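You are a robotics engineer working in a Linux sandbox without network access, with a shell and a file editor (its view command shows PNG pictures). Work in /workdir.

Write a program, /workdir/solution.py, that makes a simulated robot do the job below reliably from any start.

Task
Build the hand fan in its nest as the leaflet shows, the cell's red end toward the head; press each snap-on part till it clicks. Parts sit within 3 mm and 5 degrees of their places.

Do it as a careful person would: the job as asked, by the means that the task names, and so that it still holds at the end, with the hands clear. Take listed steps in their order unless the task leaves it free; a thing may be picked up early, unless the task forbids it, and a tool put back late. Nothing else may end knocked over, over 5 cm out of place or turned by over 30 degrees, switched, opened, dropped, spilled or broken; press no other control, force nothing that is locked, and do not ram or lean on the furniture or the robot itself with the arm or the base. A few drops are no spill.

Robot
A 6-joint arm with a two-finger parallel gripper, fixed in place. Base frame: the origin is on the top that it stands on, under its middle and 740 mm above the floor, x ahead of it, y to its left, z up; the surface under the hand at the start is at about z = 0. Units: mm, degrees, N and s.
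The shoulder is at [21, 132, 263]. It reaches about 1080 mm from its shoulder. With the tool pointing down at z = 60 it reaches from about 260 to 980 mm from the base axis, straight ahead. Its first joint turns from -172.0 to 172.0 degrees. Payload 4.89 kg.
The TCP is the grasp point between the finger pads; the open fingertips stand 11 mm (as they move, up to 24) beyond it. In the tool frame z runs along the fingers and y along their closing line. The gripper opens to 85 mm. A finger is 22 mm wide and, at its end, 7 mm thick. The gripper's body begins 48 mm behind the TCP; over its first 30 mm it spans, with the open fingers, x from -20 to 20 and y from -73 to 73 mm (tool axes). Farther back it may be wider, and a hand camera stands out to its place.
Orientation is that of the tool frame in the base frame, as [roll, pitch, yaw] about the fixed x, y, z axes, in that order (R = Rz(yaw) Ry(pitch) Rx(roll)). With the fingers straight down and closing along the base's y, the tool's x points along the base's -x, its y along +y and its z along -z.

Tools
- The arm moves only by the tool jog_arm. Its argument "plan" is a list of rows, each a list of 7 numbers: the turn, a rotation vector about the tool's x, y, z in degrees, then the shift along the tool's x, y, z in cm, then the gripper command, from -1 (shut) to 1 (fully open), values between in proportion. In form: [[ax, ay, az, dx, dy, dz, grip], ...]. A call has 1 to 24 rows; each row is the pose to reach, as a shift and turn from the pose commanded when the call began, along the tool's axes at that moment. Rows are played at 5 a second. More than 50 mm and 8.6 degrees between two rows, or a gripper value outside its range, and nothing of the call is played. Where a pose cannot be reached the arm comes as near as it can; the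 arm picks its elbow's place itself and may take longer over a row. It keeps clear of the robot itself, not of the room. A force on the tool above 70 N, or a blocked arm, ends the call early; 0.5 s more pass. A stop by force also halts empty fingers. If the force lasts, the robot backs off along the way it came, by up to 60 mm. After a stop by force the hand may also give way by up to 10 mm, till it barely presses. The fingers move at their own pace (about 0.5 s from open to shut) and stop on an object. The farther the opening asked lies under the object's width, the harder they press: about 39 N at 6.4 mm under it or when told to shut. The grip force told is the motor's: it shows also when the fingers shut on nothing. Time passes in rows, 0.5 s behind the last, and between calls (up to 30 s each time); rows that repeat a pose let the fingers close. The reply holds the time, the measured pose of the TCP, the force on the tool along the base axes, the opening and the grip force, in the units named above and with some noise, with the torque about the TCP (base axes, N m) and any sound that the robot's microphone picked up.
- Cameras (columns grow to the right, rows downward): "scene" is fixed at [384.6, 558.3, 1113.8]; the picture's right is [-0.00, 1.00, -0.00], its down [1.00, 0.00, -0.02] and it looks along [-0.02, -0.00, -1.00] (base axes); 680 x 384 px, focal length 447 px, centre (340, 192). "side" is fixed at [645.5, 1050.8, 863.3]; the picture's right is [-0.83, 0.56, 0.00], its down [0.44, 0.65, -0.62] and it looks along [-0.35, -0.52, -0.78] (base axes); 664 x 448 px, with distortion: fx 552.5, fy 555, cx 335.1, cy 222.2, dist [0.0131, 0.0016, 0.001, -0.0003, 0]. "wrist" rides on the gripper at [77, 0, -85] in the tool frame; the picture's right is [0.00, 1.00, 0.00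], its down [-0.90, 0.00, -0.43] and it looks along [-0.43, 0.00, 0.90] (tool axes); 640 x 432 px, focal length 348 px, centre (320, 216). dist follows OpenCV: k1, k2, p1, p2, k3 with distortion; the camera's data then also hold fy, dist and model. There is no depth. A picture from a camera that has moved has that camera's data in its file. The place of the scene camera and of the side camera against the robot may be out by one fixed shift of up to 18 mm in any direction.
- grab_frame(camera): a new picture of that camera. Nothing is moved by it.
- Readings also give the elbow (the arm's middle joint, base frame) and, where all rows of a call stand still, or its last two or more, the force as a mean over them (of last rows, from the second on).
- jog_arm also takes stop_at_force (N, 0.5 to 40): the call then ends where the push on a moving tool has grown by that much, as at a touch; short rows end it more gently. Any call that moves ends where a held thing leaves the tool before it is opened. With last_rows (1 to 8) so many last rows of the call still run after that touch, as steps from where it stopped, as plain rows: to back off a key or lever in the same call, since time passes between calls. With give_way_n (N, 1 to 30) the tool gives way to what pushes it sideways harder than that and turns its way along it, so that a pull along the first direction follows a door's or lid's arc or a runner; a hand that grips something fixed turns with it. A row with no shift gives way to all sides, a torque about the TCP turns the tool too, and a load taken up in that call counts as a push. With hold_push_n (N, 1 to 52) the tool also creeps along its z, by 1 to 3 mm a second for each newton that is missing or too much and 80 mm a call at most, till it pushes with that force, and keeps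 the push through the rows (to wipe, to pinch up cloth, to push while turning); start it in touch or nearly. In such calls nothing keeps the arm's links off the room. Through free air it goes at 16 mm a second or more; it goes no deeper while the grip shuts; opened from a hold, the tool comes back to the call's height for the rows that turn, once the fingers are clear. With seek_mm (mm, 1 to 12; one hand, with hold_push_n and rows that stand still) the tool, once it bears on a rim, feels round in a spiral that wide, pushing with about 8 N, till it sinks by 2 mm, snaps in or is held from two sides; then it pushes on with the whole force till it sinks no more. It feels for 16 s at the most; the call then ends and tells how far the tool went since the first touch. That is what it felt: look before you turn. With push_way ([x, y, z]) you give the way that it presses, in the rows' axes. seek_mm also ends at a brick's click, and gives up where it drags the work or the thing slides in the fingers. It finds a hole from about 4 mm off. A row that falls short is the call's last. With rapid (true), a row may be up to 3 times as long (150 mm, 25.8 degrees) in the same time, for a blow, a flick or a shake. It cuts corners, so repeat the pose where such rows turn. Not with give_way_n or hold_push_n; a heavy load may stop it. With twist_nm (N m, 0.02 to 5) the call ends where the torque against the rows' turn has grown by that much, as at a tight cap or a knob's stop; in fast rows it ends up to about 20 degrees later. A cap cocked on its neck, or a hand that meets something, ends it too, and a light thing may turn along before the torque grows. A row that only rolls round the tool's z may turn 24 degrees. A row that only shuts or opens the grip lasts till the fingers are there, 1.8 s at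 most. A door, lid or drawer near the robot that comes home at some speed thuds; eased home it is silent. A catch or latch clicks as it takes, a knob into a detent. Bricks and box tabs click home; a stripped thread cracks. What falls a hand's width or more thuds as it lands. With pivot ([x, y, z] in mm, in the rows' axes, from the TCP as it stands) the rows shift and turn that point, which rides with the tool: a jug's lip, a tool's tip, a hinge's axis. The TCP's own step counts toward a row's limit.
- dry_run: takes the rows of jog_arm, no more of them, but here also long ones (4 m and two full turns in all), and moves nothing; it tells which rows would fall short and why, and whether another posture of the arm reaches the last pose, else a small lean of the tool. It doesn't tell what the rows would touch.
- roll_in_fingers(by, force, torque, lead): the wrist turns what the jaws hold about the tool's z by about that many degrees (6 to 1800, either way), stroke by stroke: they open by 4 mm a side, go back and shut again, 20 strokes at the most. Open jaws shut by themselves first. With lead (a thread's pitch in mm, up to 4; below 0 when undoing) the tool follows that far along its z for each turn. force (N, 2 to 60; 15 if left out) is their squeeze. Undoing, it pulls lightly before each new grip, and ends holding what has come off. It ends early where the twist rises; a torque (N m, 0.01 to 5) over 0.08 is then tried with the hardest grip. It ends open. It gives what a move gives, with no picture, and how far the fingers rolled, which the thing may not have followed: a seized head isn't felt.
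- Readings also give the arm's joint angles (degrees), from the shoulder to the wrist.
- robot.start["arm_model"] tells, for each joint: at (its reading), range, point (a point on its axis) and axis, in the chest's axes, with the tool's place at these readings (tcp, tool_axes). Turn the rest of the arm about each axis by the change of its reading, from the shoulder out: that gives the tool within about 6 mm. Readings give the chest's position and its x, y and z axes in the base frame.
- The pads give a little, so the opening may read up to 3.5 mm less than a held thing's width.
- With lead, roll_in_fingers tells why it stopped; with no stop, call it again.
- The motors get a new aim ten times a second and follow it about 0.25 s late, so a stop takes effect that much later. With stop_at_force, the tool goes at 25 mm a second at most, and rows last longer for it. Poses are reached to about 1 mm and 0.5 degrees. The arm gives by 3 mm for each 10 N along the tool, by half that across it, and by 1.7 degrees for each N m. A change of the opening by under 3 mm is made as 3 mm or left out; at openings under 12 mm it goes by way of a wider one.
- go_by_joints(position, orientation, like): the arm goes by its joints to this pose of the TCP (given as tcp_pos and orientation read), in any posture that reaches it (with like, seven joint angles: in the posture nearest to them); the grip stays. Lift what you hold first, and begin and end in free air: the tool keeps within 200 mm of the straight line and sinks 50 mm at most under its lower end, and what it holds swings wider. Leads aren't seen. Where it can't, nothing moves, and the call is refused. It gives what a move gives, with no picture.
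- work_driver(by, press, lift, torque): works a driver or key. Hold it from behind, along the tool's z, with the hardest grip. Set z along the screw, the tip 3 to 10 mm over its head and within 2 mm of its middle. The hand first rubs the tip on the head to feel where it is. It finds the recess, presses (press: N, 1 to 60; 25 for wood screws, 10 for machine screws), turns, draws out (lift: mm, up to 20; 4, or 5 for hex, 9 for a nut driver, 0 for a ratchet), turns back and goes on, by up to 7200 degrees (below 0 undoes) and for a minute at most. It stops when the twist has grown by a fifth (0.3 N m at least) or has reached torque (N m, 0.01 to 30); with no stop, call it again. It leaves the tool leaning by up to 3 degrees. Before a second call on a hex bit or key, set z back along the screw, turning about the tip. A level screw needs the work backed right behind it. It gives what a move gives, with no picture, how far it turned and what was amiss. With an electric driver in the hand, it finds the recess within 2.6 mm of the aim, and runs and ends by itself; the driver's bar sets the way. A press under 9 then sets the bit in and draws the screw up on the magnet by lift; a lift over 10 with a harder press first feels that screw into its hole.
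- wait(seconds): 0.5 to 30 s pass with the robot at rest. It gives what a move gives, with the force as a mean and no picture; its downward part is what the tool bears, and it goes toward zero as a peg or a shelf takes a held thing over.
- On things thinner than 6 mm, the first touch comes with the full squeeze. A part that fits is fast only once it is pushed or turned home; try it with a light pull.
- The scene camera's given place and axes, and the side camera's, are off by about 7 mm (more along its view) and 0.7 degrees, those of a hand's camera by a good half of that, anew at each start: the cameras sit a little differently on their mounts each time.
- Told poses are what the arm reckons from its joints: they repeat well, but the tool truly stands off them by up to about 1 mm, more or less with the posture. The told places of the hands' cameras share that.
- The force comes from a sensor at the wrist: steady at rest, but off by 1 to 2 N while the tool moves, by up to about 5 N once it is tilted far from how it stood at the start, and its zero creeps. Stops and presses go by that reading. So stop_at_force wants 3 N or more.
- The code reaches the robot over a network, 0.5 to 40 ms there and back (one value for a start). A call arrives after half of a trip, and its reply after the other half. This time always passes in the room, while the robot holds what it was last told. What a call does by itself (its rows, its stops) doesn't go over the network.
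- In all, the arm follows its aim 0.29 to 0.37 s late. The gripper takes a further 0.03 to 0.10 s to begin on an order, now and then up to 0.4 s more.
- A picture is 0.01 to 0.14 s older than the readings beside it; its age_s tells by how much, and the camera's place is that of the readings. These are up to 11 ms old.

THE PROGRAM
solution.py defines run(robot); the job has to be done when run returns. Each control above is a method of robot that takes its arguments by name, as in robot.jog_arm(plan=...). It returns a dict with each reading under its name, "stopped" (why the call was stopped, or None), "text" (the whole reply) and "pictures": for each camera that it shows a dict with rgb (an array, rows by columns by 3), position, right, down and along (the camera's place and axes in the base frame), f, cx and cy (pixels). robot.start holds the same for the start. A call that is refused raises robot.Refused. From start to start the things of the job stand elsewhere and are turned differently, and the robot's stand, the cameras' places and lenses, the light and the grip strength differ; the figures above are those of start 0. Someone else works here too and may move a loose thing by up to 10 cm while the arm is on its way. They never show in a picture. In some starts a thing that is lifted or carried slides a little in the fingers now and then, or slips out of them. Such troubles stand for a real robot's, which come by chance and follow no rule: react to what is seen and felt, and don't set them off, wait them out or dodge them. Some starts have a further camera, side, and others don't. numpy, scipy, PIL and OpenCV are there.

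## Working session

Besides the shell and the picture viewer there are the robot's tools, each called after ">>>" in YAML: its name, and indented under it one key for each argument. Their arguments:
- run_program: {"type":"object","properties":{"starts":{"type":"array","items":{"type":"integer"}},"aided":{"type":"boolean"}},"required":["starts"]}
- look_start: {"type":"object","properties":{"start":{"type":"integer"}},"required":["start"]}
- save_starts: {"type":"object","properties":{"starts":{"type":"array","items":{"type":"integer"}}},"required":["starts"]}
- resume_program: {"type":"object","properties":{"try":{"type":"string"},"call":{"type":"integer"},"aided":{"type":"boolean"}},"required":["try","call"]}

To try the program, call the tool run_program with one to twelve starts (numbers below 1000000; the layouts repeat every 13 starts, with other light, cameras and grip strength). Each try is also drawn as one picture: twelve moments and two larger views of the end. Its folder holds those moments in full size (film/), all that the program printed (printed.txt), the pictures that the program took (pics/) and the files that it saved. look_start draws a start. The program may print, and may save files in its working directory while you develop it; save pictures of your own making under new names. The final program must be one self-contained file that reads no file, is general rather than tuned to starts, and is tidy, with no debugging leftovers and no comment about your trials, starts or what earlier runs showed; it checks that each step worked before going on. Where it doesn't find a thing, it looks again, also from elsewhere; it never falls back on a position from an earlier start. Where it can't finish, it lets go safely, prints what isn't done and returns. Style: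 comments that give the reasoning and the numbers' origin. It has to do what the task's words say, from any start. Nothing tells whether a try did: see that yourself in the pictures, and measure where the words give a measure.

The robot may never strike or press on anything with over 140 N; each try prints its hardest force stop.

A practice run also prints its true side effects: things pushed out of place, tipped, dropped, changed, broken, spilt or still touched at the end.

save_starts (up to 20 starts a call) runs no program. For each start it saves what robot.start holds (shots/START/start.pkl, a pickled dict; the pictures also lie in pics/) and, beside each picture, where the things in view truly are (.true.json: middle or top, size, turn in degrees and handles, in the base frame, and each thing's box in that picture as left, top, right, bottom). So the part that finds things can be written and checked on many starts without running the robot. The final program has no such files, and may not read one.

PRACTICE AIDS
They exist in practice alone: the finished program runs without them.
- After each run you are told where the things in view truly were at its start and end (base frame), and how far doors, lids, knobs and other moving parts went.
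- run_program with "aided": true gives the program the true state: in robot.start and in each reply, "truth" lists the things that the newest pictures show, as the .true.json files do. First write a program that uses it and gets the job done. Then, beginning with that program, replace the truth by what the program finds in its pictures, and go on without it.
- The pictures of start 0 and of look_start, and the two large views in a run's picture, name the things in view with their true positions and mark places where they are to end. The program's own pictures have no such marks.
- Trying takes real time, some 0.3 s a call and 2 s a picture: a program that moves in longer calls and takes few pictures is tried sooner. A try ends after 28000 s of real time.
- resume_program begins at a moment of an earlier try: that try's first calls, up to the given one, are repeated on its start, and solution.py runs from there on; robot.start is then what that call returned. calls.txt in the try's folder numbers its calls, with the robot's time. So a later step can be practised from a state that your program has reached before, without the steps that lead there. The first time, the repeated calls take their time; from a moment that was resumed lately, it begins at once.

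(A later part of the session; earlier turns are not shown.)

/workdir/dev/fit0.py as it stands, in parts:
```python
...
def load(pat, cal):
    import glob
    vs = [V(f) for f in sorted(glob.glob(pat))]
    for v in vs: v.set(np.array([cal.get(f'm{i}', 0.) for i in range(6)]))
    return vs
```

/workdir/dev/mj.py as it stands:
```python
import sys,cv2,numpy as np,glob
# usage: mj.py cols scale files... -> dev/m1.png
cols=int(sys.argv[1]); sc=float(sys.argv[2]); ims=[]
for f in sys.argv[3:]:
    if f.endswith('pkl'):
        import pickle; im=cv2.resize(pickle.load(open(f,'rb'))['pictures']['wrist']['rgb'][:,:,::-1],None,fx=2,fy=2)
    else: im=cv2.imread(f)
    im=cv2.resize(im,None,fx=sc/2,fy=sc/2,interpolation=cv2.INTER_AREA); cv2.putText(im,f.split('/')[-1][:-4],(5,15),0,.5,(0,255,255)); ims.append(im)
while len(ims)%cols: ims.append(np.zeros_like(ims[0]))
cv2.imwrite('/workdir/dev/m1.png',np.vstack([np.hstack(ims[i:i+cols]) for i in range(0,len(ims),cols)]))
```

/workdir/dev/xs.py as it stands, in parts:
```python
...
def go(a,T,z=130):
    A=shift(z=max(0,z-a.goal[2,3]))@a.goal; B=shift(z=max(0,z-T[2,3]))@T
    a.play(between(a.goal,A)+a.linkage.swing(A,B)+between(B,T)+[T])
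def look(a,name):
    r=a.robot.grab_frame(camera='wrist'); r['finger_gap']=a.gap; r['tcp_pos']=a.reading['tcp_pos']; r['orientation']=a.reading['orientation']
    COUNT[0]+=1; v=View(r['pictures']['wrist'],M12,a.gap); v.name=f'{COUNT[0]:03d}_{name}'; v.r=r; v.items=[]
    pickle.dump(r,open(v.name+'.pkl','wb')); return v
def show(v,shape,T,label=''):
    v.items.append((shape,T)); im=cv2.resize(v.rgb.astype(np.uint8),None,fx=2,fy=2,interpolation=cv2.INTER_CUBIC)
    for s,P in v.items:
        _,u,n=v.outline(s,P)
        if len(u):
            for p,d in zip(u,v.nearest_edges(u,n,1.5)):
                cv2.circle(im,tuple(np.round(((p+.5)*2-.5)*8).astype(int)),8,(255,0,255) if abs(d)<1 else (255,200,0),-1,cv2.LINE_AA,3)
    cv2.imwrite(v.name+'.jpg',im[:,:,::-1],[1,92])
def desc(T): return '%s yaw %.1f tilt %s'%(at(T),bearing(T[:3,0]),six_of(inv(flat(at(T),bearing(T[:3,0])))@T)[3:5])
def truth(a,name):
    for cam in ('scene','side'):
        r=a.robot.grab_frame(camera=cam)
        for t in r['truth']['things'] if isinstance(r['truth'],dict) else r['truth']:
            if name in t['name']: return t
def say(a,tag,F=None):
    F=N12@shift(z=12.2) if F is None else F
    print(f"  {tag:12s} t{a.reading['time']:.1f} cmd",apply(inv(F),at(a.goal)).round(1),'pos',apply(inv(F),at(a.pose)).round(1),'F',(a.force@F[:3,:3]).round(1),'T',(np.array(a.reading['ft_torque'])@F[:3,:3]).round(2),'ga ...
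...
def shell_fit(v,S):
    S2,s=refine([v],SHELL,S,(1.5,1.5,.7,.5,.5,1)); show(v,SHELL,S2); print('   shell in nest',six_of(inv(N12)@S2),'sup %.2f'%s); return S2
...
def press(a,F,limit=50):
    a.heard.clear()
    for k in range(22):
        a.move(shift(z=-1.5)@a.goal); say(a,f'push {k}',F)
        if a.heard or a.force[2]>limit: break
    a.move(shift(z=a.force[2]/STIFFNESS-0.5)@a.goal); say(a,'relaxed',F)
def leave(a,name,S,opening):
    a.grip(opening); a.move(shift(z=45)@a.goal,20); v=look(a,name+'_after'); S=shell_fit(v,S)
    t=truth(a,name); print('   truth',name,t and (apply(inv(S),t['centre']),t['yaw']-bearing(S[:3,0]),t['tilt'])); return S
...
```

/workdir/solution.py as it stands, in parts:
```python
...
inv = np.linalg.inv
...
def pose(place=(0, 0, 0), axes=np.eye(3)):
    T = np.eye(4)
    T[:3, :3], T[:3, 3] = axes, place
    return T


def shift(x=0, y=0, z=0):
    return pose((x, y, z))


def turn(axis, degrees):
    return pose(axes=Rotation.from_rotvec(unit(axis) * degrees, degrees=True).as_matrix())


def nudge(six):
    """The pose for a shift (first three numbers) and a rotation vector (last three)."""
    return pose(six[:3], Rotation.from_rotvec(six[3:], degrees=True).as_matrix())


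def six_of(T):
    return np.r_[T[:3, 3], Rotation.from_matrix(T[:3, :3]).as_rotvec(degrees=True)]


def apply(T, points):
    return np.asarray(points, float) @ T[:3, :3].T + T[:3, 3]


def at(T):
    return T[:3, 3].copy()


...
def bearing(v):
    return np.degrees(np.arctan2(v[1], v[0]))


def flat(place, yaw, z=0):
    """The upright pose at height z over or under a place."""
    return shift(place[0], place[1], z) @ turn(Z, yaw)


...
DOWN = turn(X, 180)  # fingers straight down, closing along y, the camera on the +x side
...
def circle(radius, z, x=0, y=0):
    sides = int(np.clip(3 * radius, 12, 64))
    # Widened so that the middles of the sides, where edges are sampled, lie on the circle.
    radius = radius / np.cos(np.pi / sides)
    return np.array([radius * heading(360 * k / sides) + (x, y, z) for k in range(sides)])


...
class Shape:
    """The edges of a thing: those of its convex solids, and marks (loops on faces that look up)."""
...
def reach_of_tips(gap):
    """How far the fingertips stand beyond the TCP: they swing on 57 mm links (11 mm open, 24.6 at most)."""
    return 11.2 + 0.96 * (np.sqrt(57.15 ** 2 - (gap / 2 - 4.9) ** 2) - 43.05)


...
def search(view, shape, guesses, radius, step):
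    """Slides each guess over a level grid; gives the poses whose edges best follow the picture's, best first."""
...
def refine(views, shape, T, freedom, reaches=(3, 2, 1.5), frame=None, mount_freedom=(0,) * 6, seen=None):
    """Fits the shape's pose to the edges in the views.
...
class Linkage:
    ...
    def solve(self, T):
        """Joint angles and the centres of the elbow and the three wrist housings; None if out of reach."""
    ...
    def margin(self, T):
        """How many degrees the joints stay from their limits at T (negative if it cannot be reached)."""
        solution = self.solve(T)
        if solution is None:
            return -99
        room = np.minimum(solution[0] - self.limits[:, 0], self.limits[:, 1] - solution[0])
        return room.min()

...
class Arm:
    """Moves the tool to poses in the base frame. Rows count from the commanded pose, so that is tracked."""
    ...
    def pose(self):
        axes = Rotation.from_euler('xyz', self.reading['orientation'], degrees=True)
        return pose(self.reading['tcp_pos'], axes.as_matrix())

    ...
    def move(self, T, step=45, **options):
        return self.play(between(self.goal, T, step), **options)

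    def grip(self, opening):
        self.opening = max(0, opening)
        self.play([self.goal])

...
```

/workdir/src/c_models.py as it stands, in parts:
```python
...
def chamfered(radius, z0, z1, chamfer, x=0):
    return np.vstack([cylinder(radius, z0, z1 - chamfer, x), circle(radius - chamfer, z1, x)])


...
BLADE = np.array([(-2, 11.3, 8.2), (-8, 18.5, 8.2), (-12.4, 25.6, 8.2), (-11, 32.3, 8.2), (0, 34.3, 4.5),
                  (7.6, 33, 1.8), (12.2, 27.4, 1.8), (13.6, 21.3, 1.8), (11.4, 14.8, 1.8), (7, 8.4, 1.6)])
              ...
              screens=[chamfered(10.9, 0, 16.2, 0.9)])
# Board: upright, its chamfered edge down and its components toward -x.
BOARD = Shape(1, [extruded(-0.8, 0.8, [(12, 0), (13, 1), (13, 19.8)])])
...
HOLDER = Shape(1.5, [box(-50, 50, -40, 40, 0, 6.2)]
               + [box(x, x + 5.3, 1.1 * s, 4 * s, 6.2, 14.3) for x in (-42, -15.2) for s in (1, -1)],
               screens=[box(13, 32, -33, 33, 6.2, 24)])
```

View /workdir/dev/m1.png

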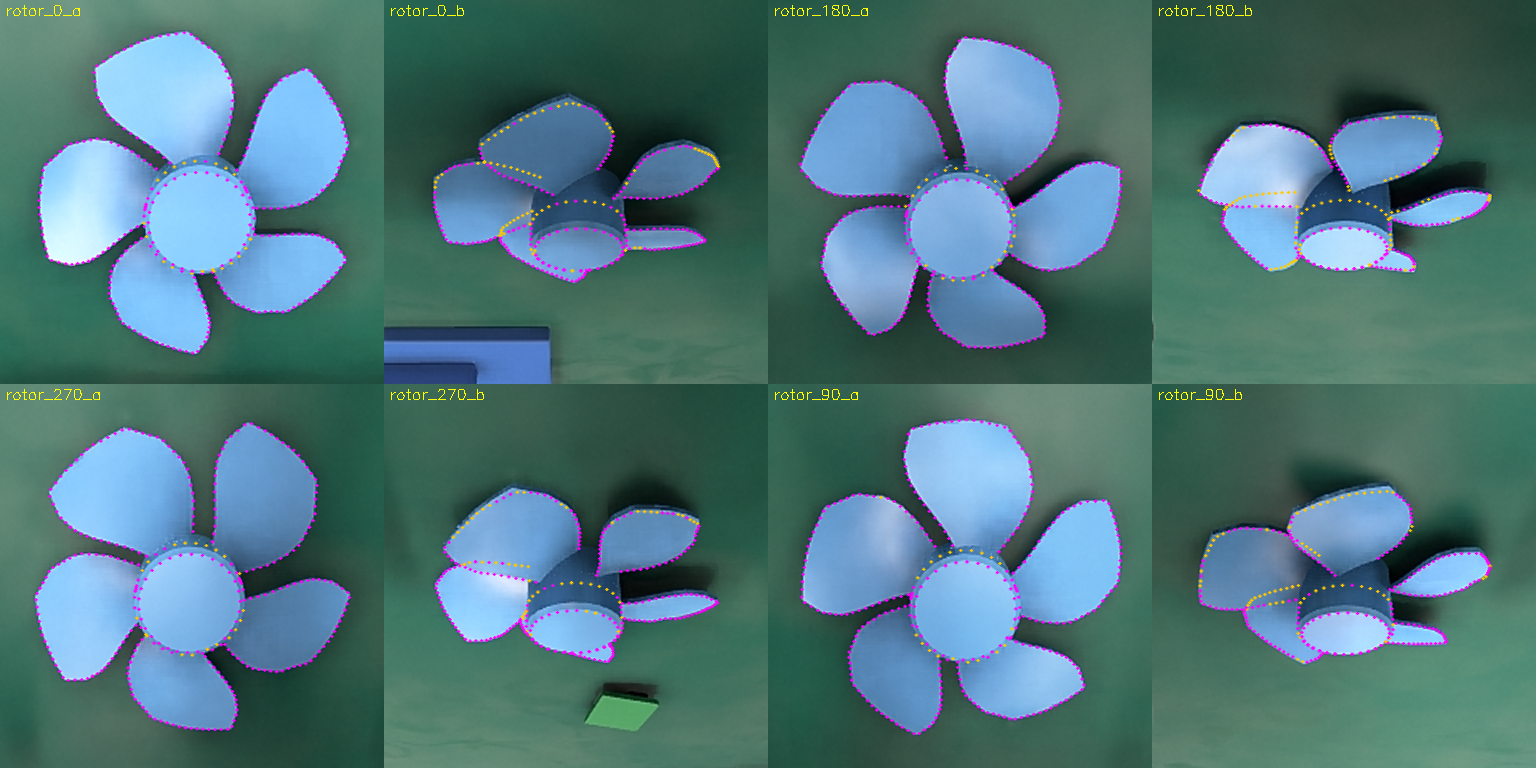

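```bash
cd /workdir && python3 - <<'E'
s=open('src/c_models.py').read()
old=s[s.index("BLADE = "):s.index("# Board:")]
new='''BLADE = np.array([(-2.3, 10.9, 8.9), (-8, 18.5, 9), (-11.6, 23.7, 9), (-12.4, 27.8, 9), (-11.3, 32.3, 9),
                  (-6.9, 33.4, 7.7), (0, 34.3, 5.4), (7.6, 33, 3.3), (12.2, 27.7, 2.6), (13.6, 20.7, 2.6),
                  (11.4, 14.8, 2.6), (7, 8.4, 2.2)])
ROTOR = Shape(1.5, marks=[apply(turn(Z, 72 * k), BLADE) for k in range(5)] + [circle(10, 17.5)],
              screens=[chamfered(10.9, 0, 17.5, 0.9)])
'''
s=s.replace(old,new)
open('src/c_models.py','w').write(s)
E
tail -3 runs/013_start12/calls.txt
cat > dev/e10.py <<'E'
LYING=shift(z=5.4)@turn(Y,4.5)@turn(Z,180)@turn(Y,-90)@shift(z=-10)
def see_board(a,F,yaw=0):
    go(a,F@turn(Z,yaw)@shift(-20,0,75)@DOWN); v=look(a,'board')
    T=search(v,BOARD,[F@turn(Z,d)@LYING for d in (-4,0,4)],6,.5)[0]
    T,s=refine([v],BOARD,T,(3,3,.5,.5,1,3),frame=T@inv(LYING)); show(v,BOARD,T)
    F2=T@inv(LYING); print('board',desc(F2),'sup %.2f'%s); return flat(at(F2),bearing(F2[:3,0]))
def run(robot):
    a=Arm(robot); a.opening=45
    t=truth(a,'board'); F=flat(t['centre'],t['yaw']+270)
    F=see_board(a,F,180); g=shift(z=1.2+reach_of_tips(26))@DOWN@turn(Z,180)
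    a.move(shift(z=10)@F@g); a.move(F@g,10); say(a,'at',F); a.grip(18); say(a,'closed',F)
    a.move(shift(z=20)@a.goal); look(a,'board_up')
    F=flat((450,-330),-150)
    go(a,shift(z=10)@F@g,90); a.move(F@g,3); say(a,'down',F); a.grip(45); a.move(shift(z=40)@a.goal)
    F=see_board(a,F,0)
    th=40; G=F@shift(8,0,1.0)@turn(Y,th)@shift(-11,0,reach_of_tips(26))@DOWN
    print('margin',a.linkage.margin(G),a.linkage.solve(G))
    a.opening=40; go(a,shift(z=25)@G,90); look(a,'lean'); a.move(G,6); say(a,'at',F); look(a,'lean'); robot.grab_frame(camera='side')
    a.grip(18); say(a,'closed',F); a.move(shift(z=25)@G,10); v=look(a,'lean_up')
    held=inv(G)@F@LYING
    T,s=refine([v],BOARD,v.hand@held,(1.5,.5,1.5,.3,3,1),(5,3,2,1.5),v.hand@shift(z=20)); show(v,BOARD,T); print('in hand',six_of(inv(held)@inv(v.hand)@T),s)
    H=flat((638,-340),-32); P=H@shift(-26,0,6.2)@turn(Z,-90)
    W=P@inv(held); print('margin',a.linkage.margin(W),a.linkage.solve(W))
    go(a,shift(z=14)@W,110); v=look(a,'slot'); robot.grab_frame(camera='side')
    T,s=refine([v],BOARD,v.hand@held,(1.5,.5,1.5,.3,3,1),(5,3,2,1.5),v.hand@shift(z=20)); show(v,BOARD,T); print('in hand',six_of(inv(held)@inv(v.hand)@T),s)
    H=search(v,HOLDER,[H],4,.5)[0]; H,s=refine([v],HOLDER,H,(2,2,.5,0,0,2)); show(v,HOLDER,H); print('holder',desc(H),s)
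E
cat src/[a-e]_*.py dev/xs.py dev/e10.py > solution.py
```

```text
83 96.9 s jog_arm
84 96.9 s grab_frame
85 97.0 s grab_frame
```

>>> resume_program:
  try: "runs/013_start12"
  call: 83
  aided: true

```text
start 12: the program ran to its end; ended at 134 s after 28 calls; force stops 0; side effects: none; picture: runs/014_start12/film.png
truly, at the start (base frame, mm): rear shell middle [378.0, -368.0, 18.0], turned -74.0 degrees; circuit board middle [753.0, -229.0, 3.0], turned 160.0 degrees; fan motor middle [405.0, 45.0, 12.0], turned 123.0 degrees; small rotor middle [254.0, 110.0, 8.0], turned 128.0 degrees; battery cell middle [657.0, -352.0, 15.0], turned -32.0 degrees; handle cover middle [573.0, -470.0, 10.0], turned -18.0 degrees; speed knob middle [878.0, -423.0, 5.0], turned -33.0 degrees; tail loop middle [207.0, -65.0, 12.0], turned -151.0 degrees; front guard middle [787.0, -516.0, 6.0], turned -164.0 degrees; hub cap middle [497.0, -528.0, 5.0], turned -147.0 degrees; hand fan leaflet middle [796.0, -23.0, 133.0], turned -47.0 degrees; shell rest middle [446.0, -91.0, 8.0], turned -45.0 degrees
truly, at the end (base frame, mm): rear shell middle [589.0, -189.0, 33.0], turned -45.0 degrees; circuit board middle [794.0, -284.0, 3.0], turned 167.0 degrees; small rotor middle [622.0, -156.0, 41.0], turned 173.0 degrees; battery cell middle [657.0, -352.0, 15.0], turned -32.0 degrees; handle cover middle [573.0, -470.0, 10.0], turned -18.0 degrees; speed knob middle [878.0, -423.0, 5.0], turned -33.0 degrees; tail loop middle [207.0, -65.0, 12.0], turned -151.0 degrees; front guard middle [787.0, -516.0, 6.0], turned -164.0 degrees; hub cap middle [497.0, -528.0, 5.0], turned -147.0 degrees; cell holder middle [638.0, -340.0, 7.0], turned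 -32.0 degrees; shell rest middle [446.0, -91.0, 8.0], turned -45.0 degrees; hand fan leaflet middle [796.0, -23.0, 133.0], turned -47.0 degrees
board [ 753.29 -227.42    0.56] yaw 69.3 tilt [ 0.04 -0.23] sup 0.83
  at           t101.0 cmd [-0.   0.  25.4] pos [-0.2 -0.4 25.1] F [-0.4  0.4  1.4] T [-0.04 -0.04  0.  ] gap 45.1 0.1 
  closed       t102.1 cmd [-0.   0.  25.4] pos [-0.2 -0.3 24.9] F [-0.6  0.1  1.3] T [-0.02 -0.07  0.  ] gap 18.5 0.0 
  down         t112.1 cmd [-0.  -0.  25.4] pos [-0.2  0.3 25. ] F [0.1 0.3 1.3] T [-0.04 -0.    0.02] gap 18.5 0.0 
board [ 449.12 -326.07    0.  ] yaw -148.3 tilt [ 0.03 -0.01] sup 0.10
margin 29.16939483211027 (array([ -75.75,   35.37,  126.83,  148.1 ,   52.17, -112.27]), array([[ 120.56, -238.55,  609.65],
       [ 150.05, -354.68,  236.41],
       [ 279.93, -321.7 ,  236.41],
       [ 303.8 , -415.7 ,  212.05]]))
  at           t125.2 cmd [15.1  0.  26.6] pos [15.5 -0.1 25.9] F [-0.4  0.   0.8] T [-0.07 -0.15  0.09] gap 40.3 0.2 
  closed       t126.3 cmd [15.1  0.  26.6] pos [15.6 -0.2 25.9] F [-0.7  0.2  0.9] T [-0.06 -0.16  0.09] gap 18.5 0.1 
in hand [-1.29  0.09 -0.12  0.79  2.82  0.66] 0.5689655172413793
margin 60.87784709228013 (array([-60.81,  51.12,  89.66, 106.74,  44.49,  46.56]), array([[ 221.38, -288.93,  529.86],
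       [ 342.28, -505.32,  226.17],
       [ 459.26, -439.96,  226.17],
       [ 499.68, -512.3 ,  170.2 ]]))
in hand [-0.82 -0.16  0.43 -1.41  3.53 -1.15] 0.26229508196721313
holder [ 637.93 -340.02   -0.06] yaw -32.1 tilt [0. 0.] 0.9685534591194969
```

```bash
cd /workdir && ls runs/014_start12 runs/014_start12/pics; python3 dev/mj.py 3 0.8 runs/014_start12/00[1246]*.pkl runs/014_start12/007*.jpg;  python3 - <<'E'
import cv2,glob,numpy as np
f=sorted(glob.glob('/workdir/runs/014_start12/pics/*side.png'))
print(f)
cv2.imwrite('/workdir/dev/m2.png',np.hstack([cv2.imread(x) for x in f[-2:]]))
E
```

```text
runs/014_start12:
001_board.jpg
001_board.pkl
002_board_up.pkl
003_board.jpg
003_board.pkl
004_lean.pkl
005_lean.pkl
006_lean_up.jpg
006_lean_up.pkl
007_slot.jpg
007_slot.pkl
calls.txt
film
film.png
pics
printed.txt
solution.py

runs/014_start12/pics:
105_scene.json
105_scene.png
107_wrist.json
107_wrist.png
113_wrist.json
113_wrist.png
124_wrist.json
124_wrist.png
126_wrist.json
126_wrist.png
128_wrist.json
128_wrist.png
129_side.json
129_side.png
133_wrist.json
133_wrist.png
136_wrist.json
136_wrist.png
137_side.json
137_side.png
['/workdir/runs/014_start12/pics/129_side.png', '/workdir/runs/014_start12/pics/137_side.png']
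```

View /workdir/dev/m1.png

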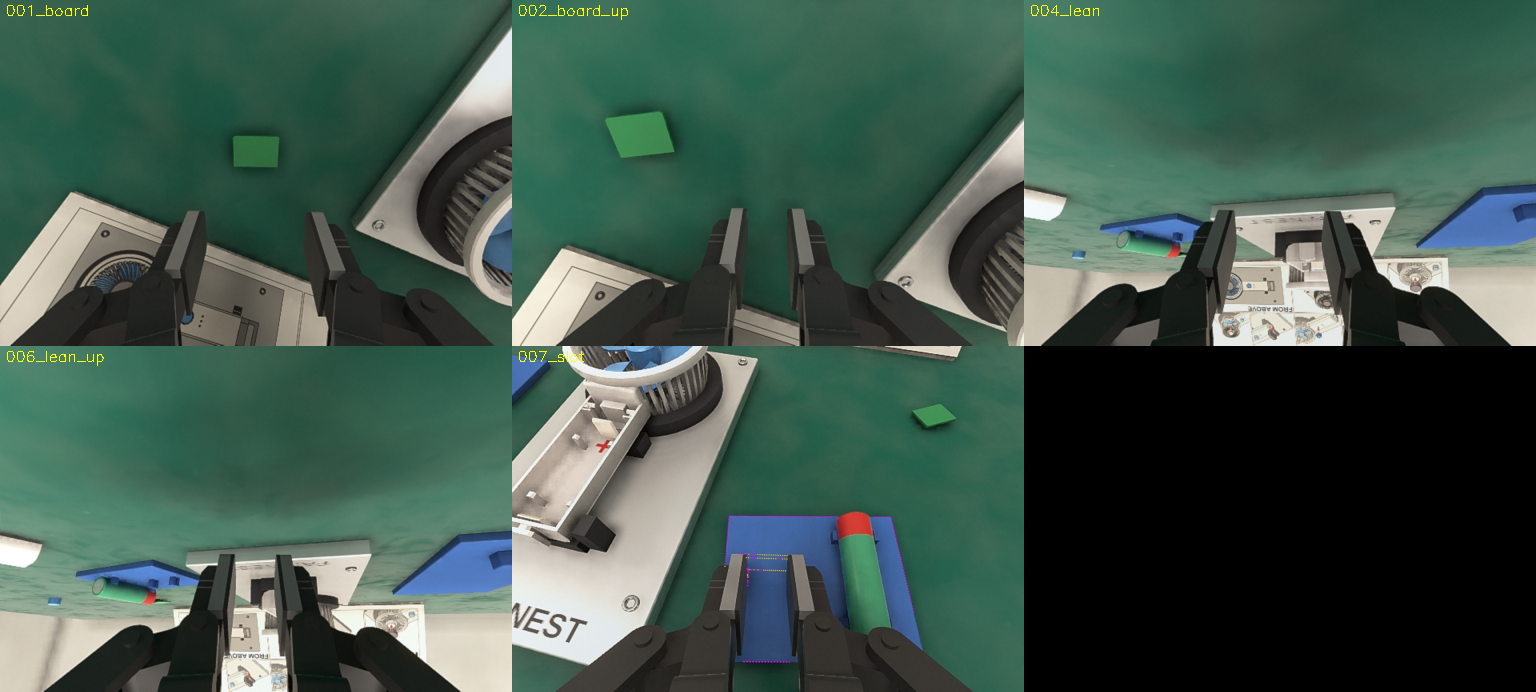

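View /workdir/dev/m2.png

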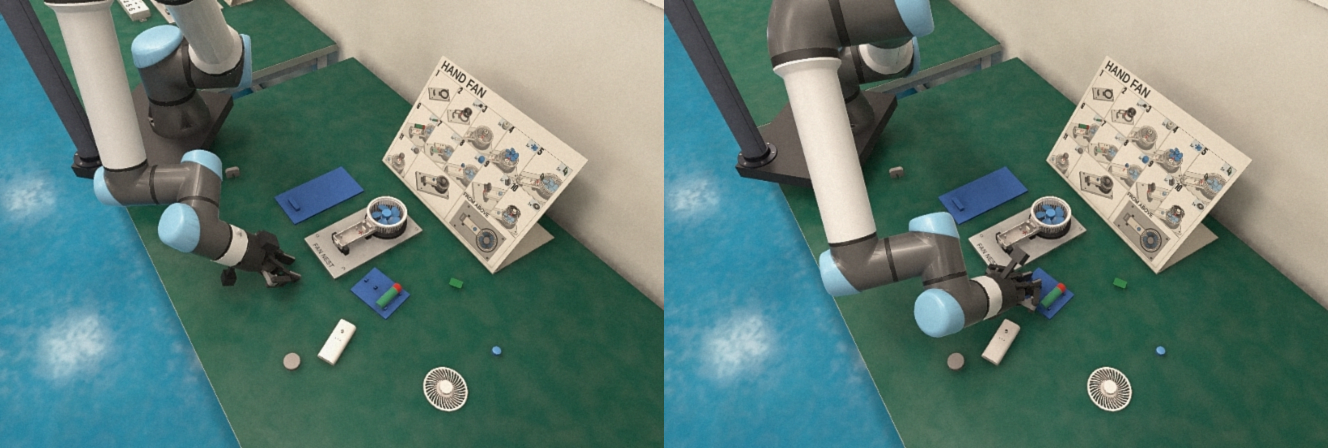

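```bash
cd /workdir && sed -n 84,94p runs/014_start12/calls.txt; sed -i 's/F=see_board(a,F,180); g=shift(z=1.2+reach_of_tips(26))@DOWN@turn(Z,180)/F=see_board(a,F,180); g=shift(z=1.2+reach_of_tips(26))@DOWN@turn(Z,180)/' dev/e10.py; cat src/[a-e]_*.py dev/xs.py dev/e10.py > solution.py
```

```text
84 96.9 s grab_frame
85 99.2 s jog_arm
86 99.2 s grab_frame
87 100.2 s jog_arm
88 101.0 s jog_arm
89 102.1 s jog_arm
90 102.9 s jog_arm
91 102.9 s grab_frame
92 108.0 s jog_arm
93 110.7 s jog_arm
94 112.1 s jog_arm
```

>>> resume_program:
  try: "runs/014_start12"
  call: 90
  aided: true

```text
start 12: the program ran to its end; ended at 142 s after 28 calls; force stops 0; side effects: hf board is still touched; picture: runs/015_start12/film.png
truly, at the start (base frame, mm): rear shell middle [378.0, -368.0, 18.0], turned -74.0 degrees; circuit board middle [753.0, -229.0, 3.0], turned 160.0 degrees; fan motor middle [405.0, 45.0, 12.0], turned 123.0 degrees; small rotor middle [254.0, 110.0, 8.0], turned 128.0 degrees; battery cell middle [657.0, -352.0, 15.0], turned -32.0 degrees; handle cover middle [573.0, -470.0, 10.0], turned -18.0 degrees; speed knob middle [878.0, -423.0, 5.0], turned -33.0 degrees; tail loop middle [207.0, -65.0, 12.0], turned -151.0 degrees; front guard middle [787.0, -516.0, 6.0], turned -164.0 degrees; hub cap middle [497.0, -528.0, 5.0], turned -147.0 degrees; hand fan leaflet middle [796.0, -23.0, 133.0], turned -47.0 degrees; shell rest middle [446.0, -91.0, 8.0], turned -45.0 degrees
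truly, at the end (base frame, mm): rear shell middle [589.0, -189.0, 33.0], turned -45.0 degrees; circuit board middle [617.0, -324.0, 30.0], turned 148.0 degrees; small rotor middle [622.0, -156.0, 41.0], turned 173.0 degrees; battery cell middle [657.0, -352.0, 15.0], turned -32.0 degrees; handle cover middle [573.0, -470.0, 10.0], turned -18.0 degrees; speed knob middle [878.0, -423.0, 5.0], turned -33.0 degrees; tail loop middle [207.0, -65.0, 12.0], turned -151.0 degrees; front guard middle [787.0, -516.0, 6.0], turned -164.0 degrees; hub cap middle [497.0, -528.0, 5.0], turned -147.0 degrees; cell holder middle [638.0, -340.0, 7.0], turned -32.0 degrees; shell rest middle [446.0, -91.0, 8.0], turned -45.0 degrees; hand fan leaflet middle [796.0, -23.0, 133.0], turned -47.0 degrees
board [ 794.13 -282.62    0.57] yaw 76.2 tilt [ 0.1  -0.32] sup 0.87
  at           t107.0 cmd [-0.   0.  25.4] pos [ 0.3 -0.1 25.4] F [-0.6  0.5  1.3] T [-0.07 -0.09  0.01] gap 45.1 0.1 
  closed       t108.7 cmd [-0.   0.  25.4] pos [ 0.3 -0.1 25.4] F [-0.6  0.4  1.4] T [-0.04 -0.09  0.01] gap 26.0 52.0 
  down         t119.0 cmd [-0.  -0.  25.4] pos [-0.2  0.  25.2] F [0.2 0.6 1.4] T [-0.08  0.    0.01] gap 26.0 51.8 
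board [ 451.31 -328.45    0.35] yaw -149.9 tilt [ 0.01 -0.31] sup 0.97
margin 28.889957779516223 (array([ -75.72,   35.6 ,  127.11,  149.79,   51.81, -110.35]), array([[ 121.01, -239.84,  608.68],
       [ 149.75, -352.77,  234.41],
       [ 279.61, -319.72,  234.41],
       [ 303.65, -414.18,  212.05]]))
  at           t132.0 cmd [15.1  0.  26.6] pos [14.7  0.3 26.3] F [ 0.2 -0.5  0.9] T [ 0.   -0.09  0.03] gap 40.9 0.1 
  closed       t133.8 cmd [15.1  0.  26.6] pos [15.   0.3 26.4] F [-0.  -0.5  0.8] T [-0.04 -0.09  0.07] gap 26.0 52.3 
in hand [-0.66  0.03 -2.88 -0.09 -1.    0.04] 0.9083333333333333
margin 60.87784709228011 (array([-60.81,  51.12,  89.66, 106.74,  44.49,  46.56]), array([[ 221.38, -288.93,  529.86],
       [ 342.28, -505.32,  226.17],
       [ 459.26, -439.96,  226.17],
       [ 499.68, -512.3 ,  170.2 ]]))
in hand [-0.55  0.06 -2.54 -0.04 -0.83 -0.01] 0.9166666666666666
holder [ 637.97 -339.83   -0.14] yaw -32.1 tilt [0. 0.] 0.7682403433476395
```

```bash
cd /workdir && ls runs/015_start12; python3 dev/mj.py 3 1 runs/015_start12/00[25]*.pkl runs/015_start12/00[367]*.jpg runs/015_start12/007*.pkl; tail -4 runs/015_start12/calls.txt
```

```text
001_board.jpg
001_board.pkl
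002_board_up.pkl
003_board.jpg
003_board.pkl
004_lean.pkl
005_lean.pkl
006_lean_up.jpg
006_lean_up.pkl
007_slot.jpg
007_slot.pkl
calls.txt
film
film.png
pics
printed.txt
solution.py
115 140.6 s jog_arm
116 141.6 s jog_arm
117 141.7 s grab_frame
118 141.7 s grab_frame
```

View /workdir/dev/m1.png

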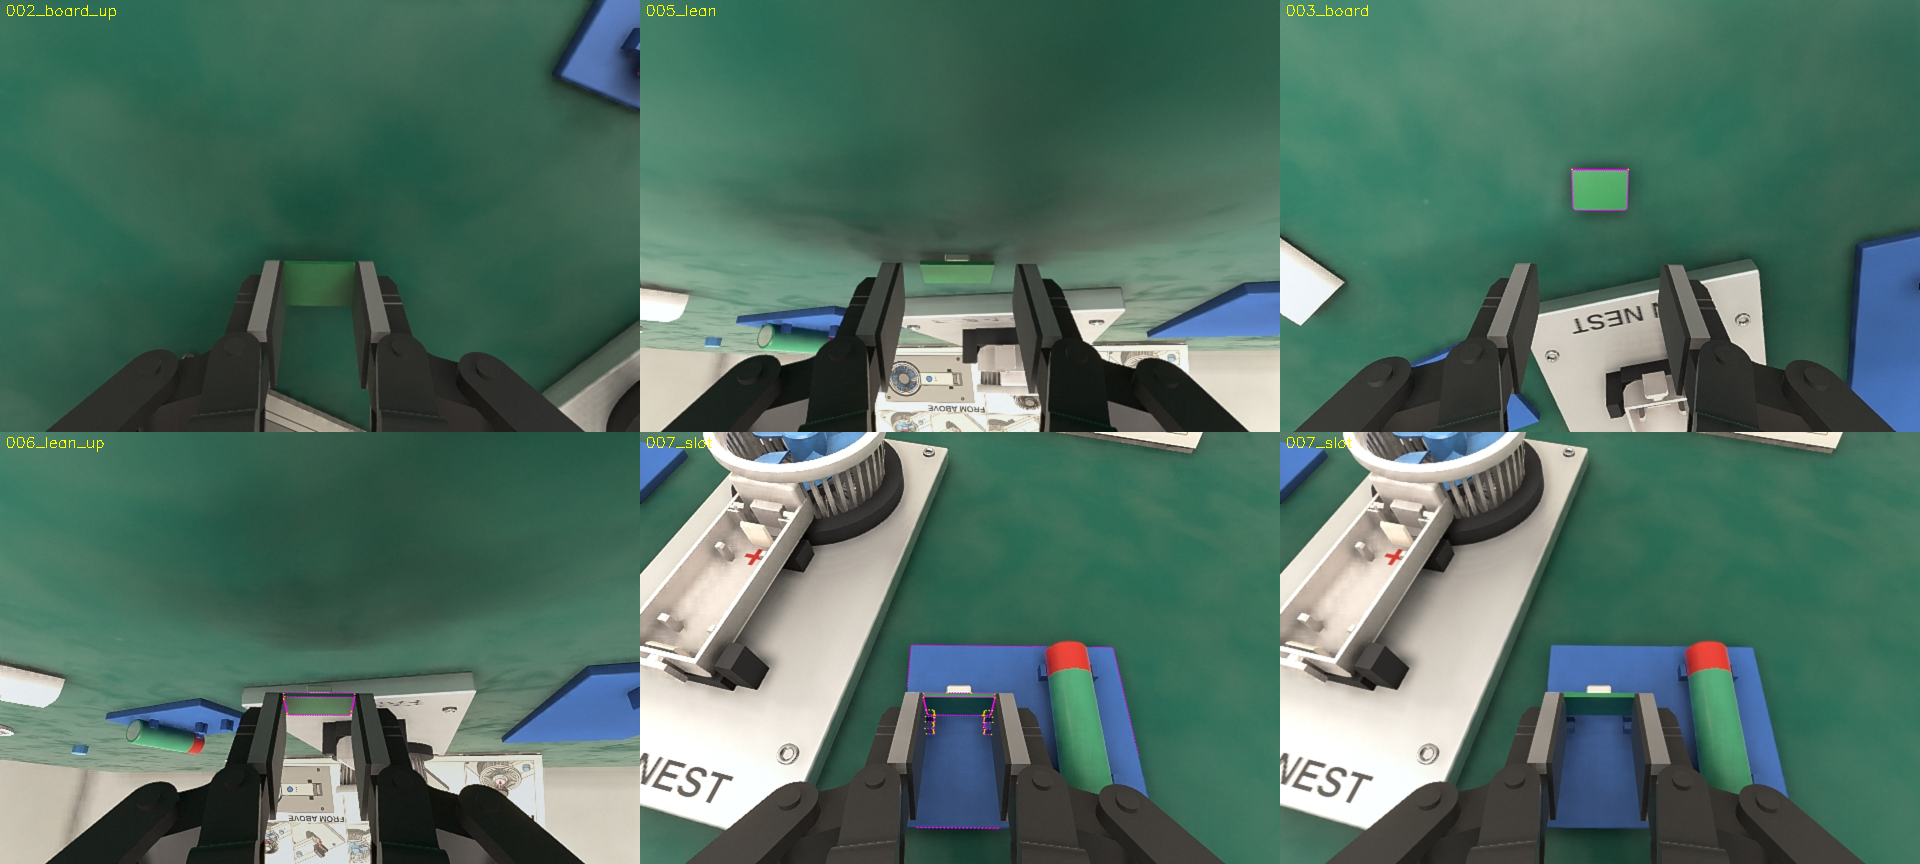

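```bash
cd /workdir && cat > dev/e11.py <<'E'
LYING=shift(z=5.4)@turn(Y,4.5)@turn(Z,180)@turn(Y,-90)@shift(z=-10)
def run(robot):
    a=Arm(robot); a.opening=18; S=N12@shift(z=12.2)
    held=inv(shift(8,0,1.0)@turn(Y,40)@shift(-11,0,reach_of_tips(26))@DOWN)@LYING
    v=look(a,'slot'); H=flat((638,-340),-32)
    T,s=refine([v],BOARD,v.hand@held,(1.5,.5,.1,.3,1,1),(5,3,2,1.5)); show(v,BOARD,T); print('in hand',six_of(inv(held)@inv(v.hand)@T),s)
    H,s=refine([v],HOLDER,H,(2,2,.5,0,0,2)); show(v,HOLDER,H); print('holder',desc(H),s)
    P=H@shift(-26,0,6.2)@turn(Z,-90); print('board in slot frame',six_of(inv(P)@T))
    D=at(P)-at(T); F=P@inv(shift(*(at(T)-at(a.pose))@P[:3,:3]))
    a.move(pose(D+10.5*Z)@a.goal); say(a,'above',F); v=look(a,'slot'); print('board in slot frame',six_of(inv(P)@v.hand@held))
    a.move(shift(z=-13)@a.goal,1.5,stop_at_force=3); say(a,'touch',F); look(a,'slot')
    a.grip(36); say(a,'open',F); look(a,'slot'); a.move(a.goal@shift(z=-40),15); v=look(a,'slot')
    T,s=refine([v],BOARD,P,(1.5,2,.5,1,5,2),(5,3,2,1.5)); show(v,BOARD,T); print('standing',six_of(inv(P)@T),s)
    for yaw in (0,180):
        g=shift(-5,0,13.5+reach_of_tips(26))@DOWN@turn(Z,yaw); print(yaw,a.linkage.margin(T@g),a.linkage.margin(S@shift(-54,0,14)@g))
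    for yaw in (0,180):
        g=shift(-5,0,13.5+reach_of_tips(26))@DOWN@turn(Z,yaw)
        go(a,shift(z=25)@P@g,110); v=look(a,'stand')
        T,s=refine([v],BOARD,P,(1.5,2,.3,1,5,2),(5,3,2,1.5)); show(v,BOARD,T); print('standing',six_of(inv(P)@T),s)
    G=flat(at(T),bearing(T[:3,0]),6.2)@g
    a.move(G,10); say(a,'at',T); a.grip(18); say(a,'closed',T); look(a,'regrasp'); a.move(shift(z=20)@G,10); say(a,'up',T); v=look(a,'regrasp')
    held=inv(g); T,s=refine([v],BOARD,v.hand@held,(1.5,.5,.2,.3,5,1),(5,3,2,1.5)); show(v,BOARD,T); print('in hand',six_of(inv(held)@inv(v.hand)@T),s)
    held=inv(v.hand)@T
    go(a,S@shift(-53.9,0,33)@inv(held),130); v=look(a,'hover')
    T,s=refine([v],BOARD,v.hand@held,(1.5,.5,.2,.3,2,1),(5,3,2,1.5)); show(v,BOARD,T); print('in hand',six_of(inv(held)@inv(v.hand)@T),s)
    S=shell_fit(v,S); print('board in shell',six_of(inv(S)@T))
E
cat src/[a-e]_*.py dev/xs.py dev/e11.py > solution.py
```

```text
(no output)
```

>>> resume_program:
  try: "runs/015_start12"
  call: 116
  aided: true

```text
start 12: the program ran to its end; ended at 172 s after 23 calls; force stops 0; side effects: hf board is still touched; picture: runs/016_start12/film.png
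truly, at the start (base frame, mm): rear shell middle [378.0, -368.0, 18.0], turned -74.0 degrees; circuit board middle [753.0, -229.0, 3.0], turned 160.0 degrees; fan motor middle [405.0, 45.0, 12.0], turned 123.0 degrees; small rotor middle [254.0, 110.0, 8.0], turned 128.0 degrees; battery cell middle [657.0, -352.0, 15.0], turned -32.0 degrees; handle cover middle [573.0, -470.0, 10.0], turned -18.0 degrees; speed knob middle [878.0, -423.0, 5.0], turned -33.0 degrees; tail loop middle [207.0, -65.0, 12.0], turned -151.0 degrees; front guard middle [787.0, -516.0, 6.0], turned -164.0 degrees; hub cap middle [497.0, -528.0, 5.0], turned -147.0 degrees; hand fan leaflet middle [796.0, -23.0, 133.0], turned -47.0 degrees; shell rest middle [446.0, -91.0, 8.0], turned -45.0 degrees
truly, at the end (base frame, mm): rear shell middle [589.0, -189.0, 33.0], turned -45.0 degrees; circuit board middle [582.0, -194.0, 56.0], turned -45.0 degrees; fan motor middle [622.0, -155.0, 29.0], turned 167.0 degrees; small rotor middle [622.0, -156.0, 41.0], turned 173.0 degrees; battery cell middle [657.0, -352.0, 15.0], turned -32.0 degrees; handle cover middle [573.0, -470.0, 10.0], turned -18.0 degrees; speed knob middle [878.0, -423.0, 5.0], turned -33.0 degrees; tail loop middle [207.0, -65.0, 12.0], turned -151.0 degrees; front guard middle [787.0, -516.0, 6.0], turned -164.0 degrees; hub cap middle [497.0, -528.0, 5.0], turned -147.0 degrees; cell holder middle [638.0, -341.0, 7.0], turned -32.0 degrees; shell rest middle [446.0, -91.0, 8.0], turned -45.0 degrees; hand fan leaflet middle [796.0, -23.0, 133.0], turned -47.0 degrees
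in hand [ 0.27 -0.04 -0.02  0.08 -0.34 -0.05] 0.8416666666666667
holder [ 638.01 -339.77   -0.05] yaw -32.1 tilt [0. 0.] 0.7682403433476395
board in slot frame [-0.74 -0.09 13.89  0.3  -0.31  0.04]
  above        t142.6 cmd [-0.  -0.  10.5] pos [ 0.   0.  10.5] F [-0.2 -1.  -0.3] T [ 0.05 -0.    0.  ] gap 26.0 52.2 
board in slot frame [-0.07  0.36 10.85  0.22  0.06  0.12]
  touch        t145.3 cmd [ 0.  -0.  -0.6] pos [ 0.2  0.4 -0.6] F [-0.2 -0.7  0.3] T [0.03 0.03 0.03] gap 26.0 52.0 
  open         t146.4 cmd [ 0.  -0.  -0.6] pos [ 0.2  0.4 -0.6] F [-0.  -0.6 -0.3] T [0.01 0.02 0.05] gap 35.6 0.0 
standing [-0.12  0.14 -0.32  0.08  0.28 -0.01] 0.6416666666666667
0 56.9052264265636 41.345842889079236
180 56.9052264265636 41.345842889079236
standing [-0.47  0.09 -0.11  0.18  0.39 -0.2 ] 0.575
standing [ 0.58  0.1   0.17  0.38 -4.49  0.35] 0.65
  at           t162.6 cmd [-2.   0.2 37.8] pos [-2.6  0.6 37.4] F [0.7 0.  1.3] T [-0.01  0.09  0.02] gap 35.6 0.1 
  closed       t164.3 cmd [-2.   0.2 37.8] pos [-2.6  0.6 37.6] F [ 0.8 -0.3  1.3] T [0.03 0.09 0.01] gap 26.0 51.8 
  up           t165.6 cmd [-0.5  0.4 57.8] pos [-1.   0.4 57.3] F [ 0.8 -0.2  0.4] T [0.03 0.1  0.01] gap 26.0 51.8 
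in hand [ 1.4   0.14 -0.04 -0.13 -4.25 -0.47] 0.8482142857142857
in hand [-0.08  0.12 -0.03 -0.01  0.2  -0.45] 0.7297297297297297
   shell in nest [-0.33 -0.12 12.24 -0.02  0.1  -0.14] sup 0.79
board in shell [-53.02   1.1   33.31   0.49   0.16  -0.31]
```

```bash
cd /workdir && ls runs/016_start12; cat > dev/mc.py <<'E'
import sys,cv2,numpy as np,pickle
# usage: mc.py cols scale x0 y0 x1 y1 files... (crop in 640x432 px) -> dev/m1.png
cols=int(sys.argv[1]); sc=float(sys.argv[2]); x0,y0,x1,y1=map(int,sys.argv[3:7]); ims=[]
for f in sys.argv[7:]:
    im=cv2.resize(pickle.load(open(f,'rb'))['pictures']['wrist']['rgb'][:,:,::-1],None,fx=2,fy=2,interpolation=cv2.INTER_CUBIC) if f.endswith('pkl') else cv2.imread(f)
    if im.shape[1]==640: im=cv2.resize(im,None,fx=2,fy=2,interpolation=cv2.INTER_CUBIC)
    im=cv2.resize(im[2*y0:2*y1,2*x0:2*x1],None,fx=sc/2,fy=sc/2,interpolation=cv2.INTER_CUBIC if sc>2 else cv2.INTER_AREA); cv2.putText(im,f.split('/')[-1][:-4],(5,15),0,.5,(0,255,255)); ims.append(im)
while len(ims)%cols: ims.append(np.zeros_like(ims[0]))
cv2.imwrite('/workdir/dev/m1.png',np.vstack([np.hstack(ims[i:i+cols]) for i in range(0,len(ims),cols)]))
E
cd runs/016_start12; python3 ../../dev/mc.py 4 2 220 130 420 340 003*.pkl 005*.jpg 006*.pkl 007*.pkl 006*.jpg 007*.jpg 009*.jpg 010*.jpg; tail -3 calls.txt
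```

```text
001_slot.jpg
001_slot.pkl
002_slot.pkl
003_slot.pkl
004_slot.pkl
005_slot.jpg
005_slot.pkl
006_stand.jpg
006_stand.pkl
007_stand.jpg
007_stand.pkl
008_regrasp.pkl
009_regrasp.jpg
009_regrasp.pkl
010_hover.jpg
010_hover.pkl
calls.txt
film
film.png
pics
printed.txt
solution.py
137 171.1 s jog_arm
138 172.2 s jog_arm
139 172.2 s grab_frame
```

View /workdir/dev/m1.png

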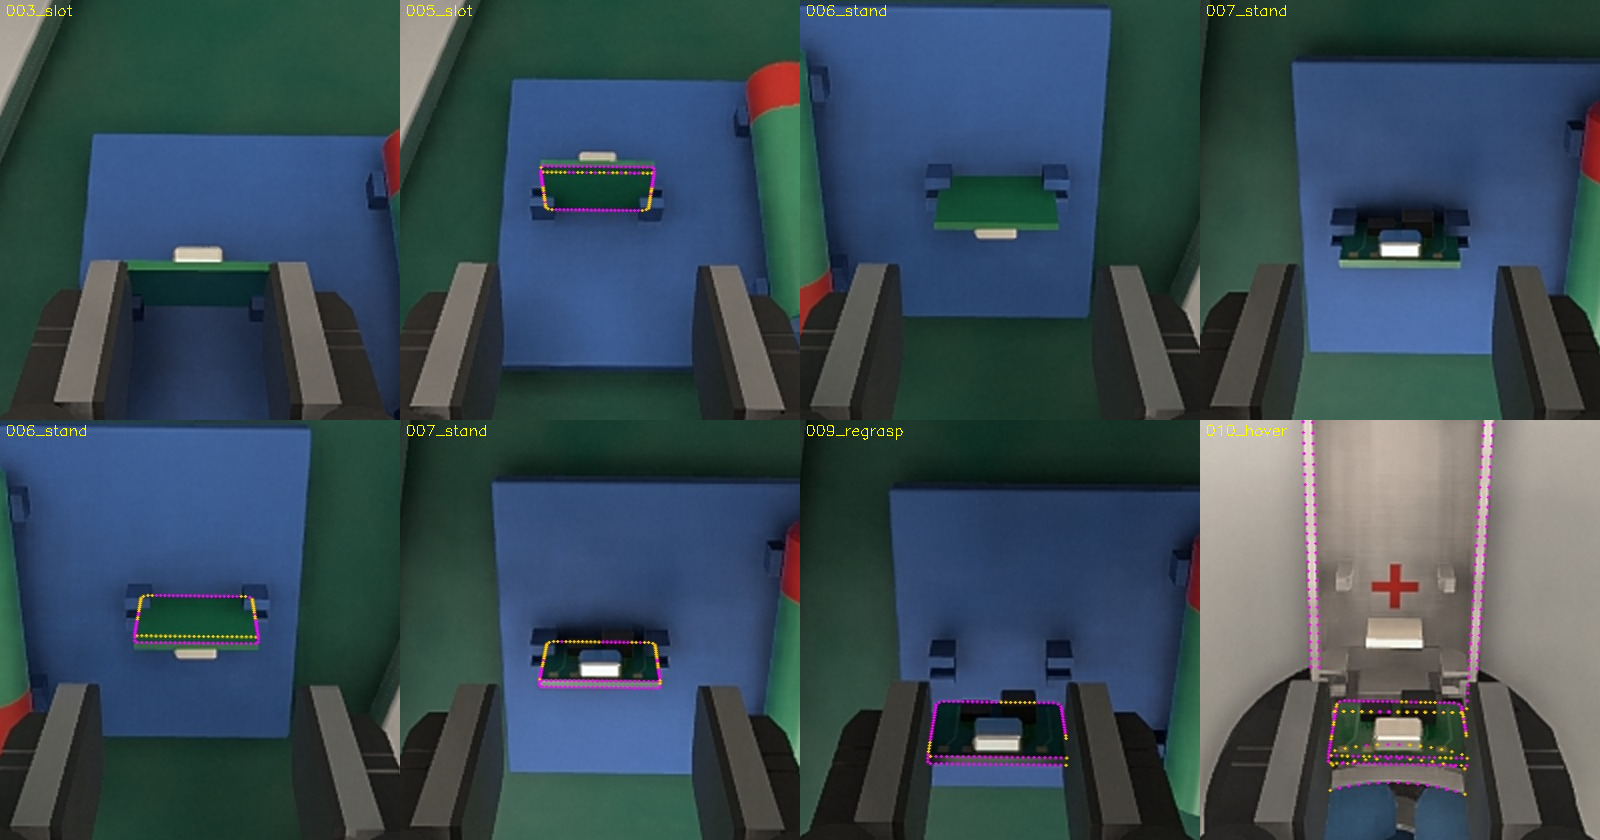

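```bash
cd /workdir && cat > dev/e12.py <<'E'
def run(robot):
    a=Arm(robot); a.opening=18; S=N12@shift(z=12.2)
    v=look(a,'hover'); S=shell_fit(v,S); T=S@nudge(np.array([-53.02,1.1,33.31,.49,.16,-.31]))
    F=S@inv(shift(*(at(T)-at(a.pose))@S[:3,:3]))
    a.move(pose(apply(S,[-53.9,0,29])-at(T))@a.goal); say(a,'above',F); look(a,'above')
    a.move(shift(z=-20)@a.goal,1.5,stop_at_force=4); say(a,'touch',F); look(a,'touch')
    press(a,F,40); look(a,'pressed')
    S=leave(a,'board',S,34)
E
cat src/[a-e]_*.py dev/xs.py dev/e12.py > solution.py
```

```text
(no output)
```

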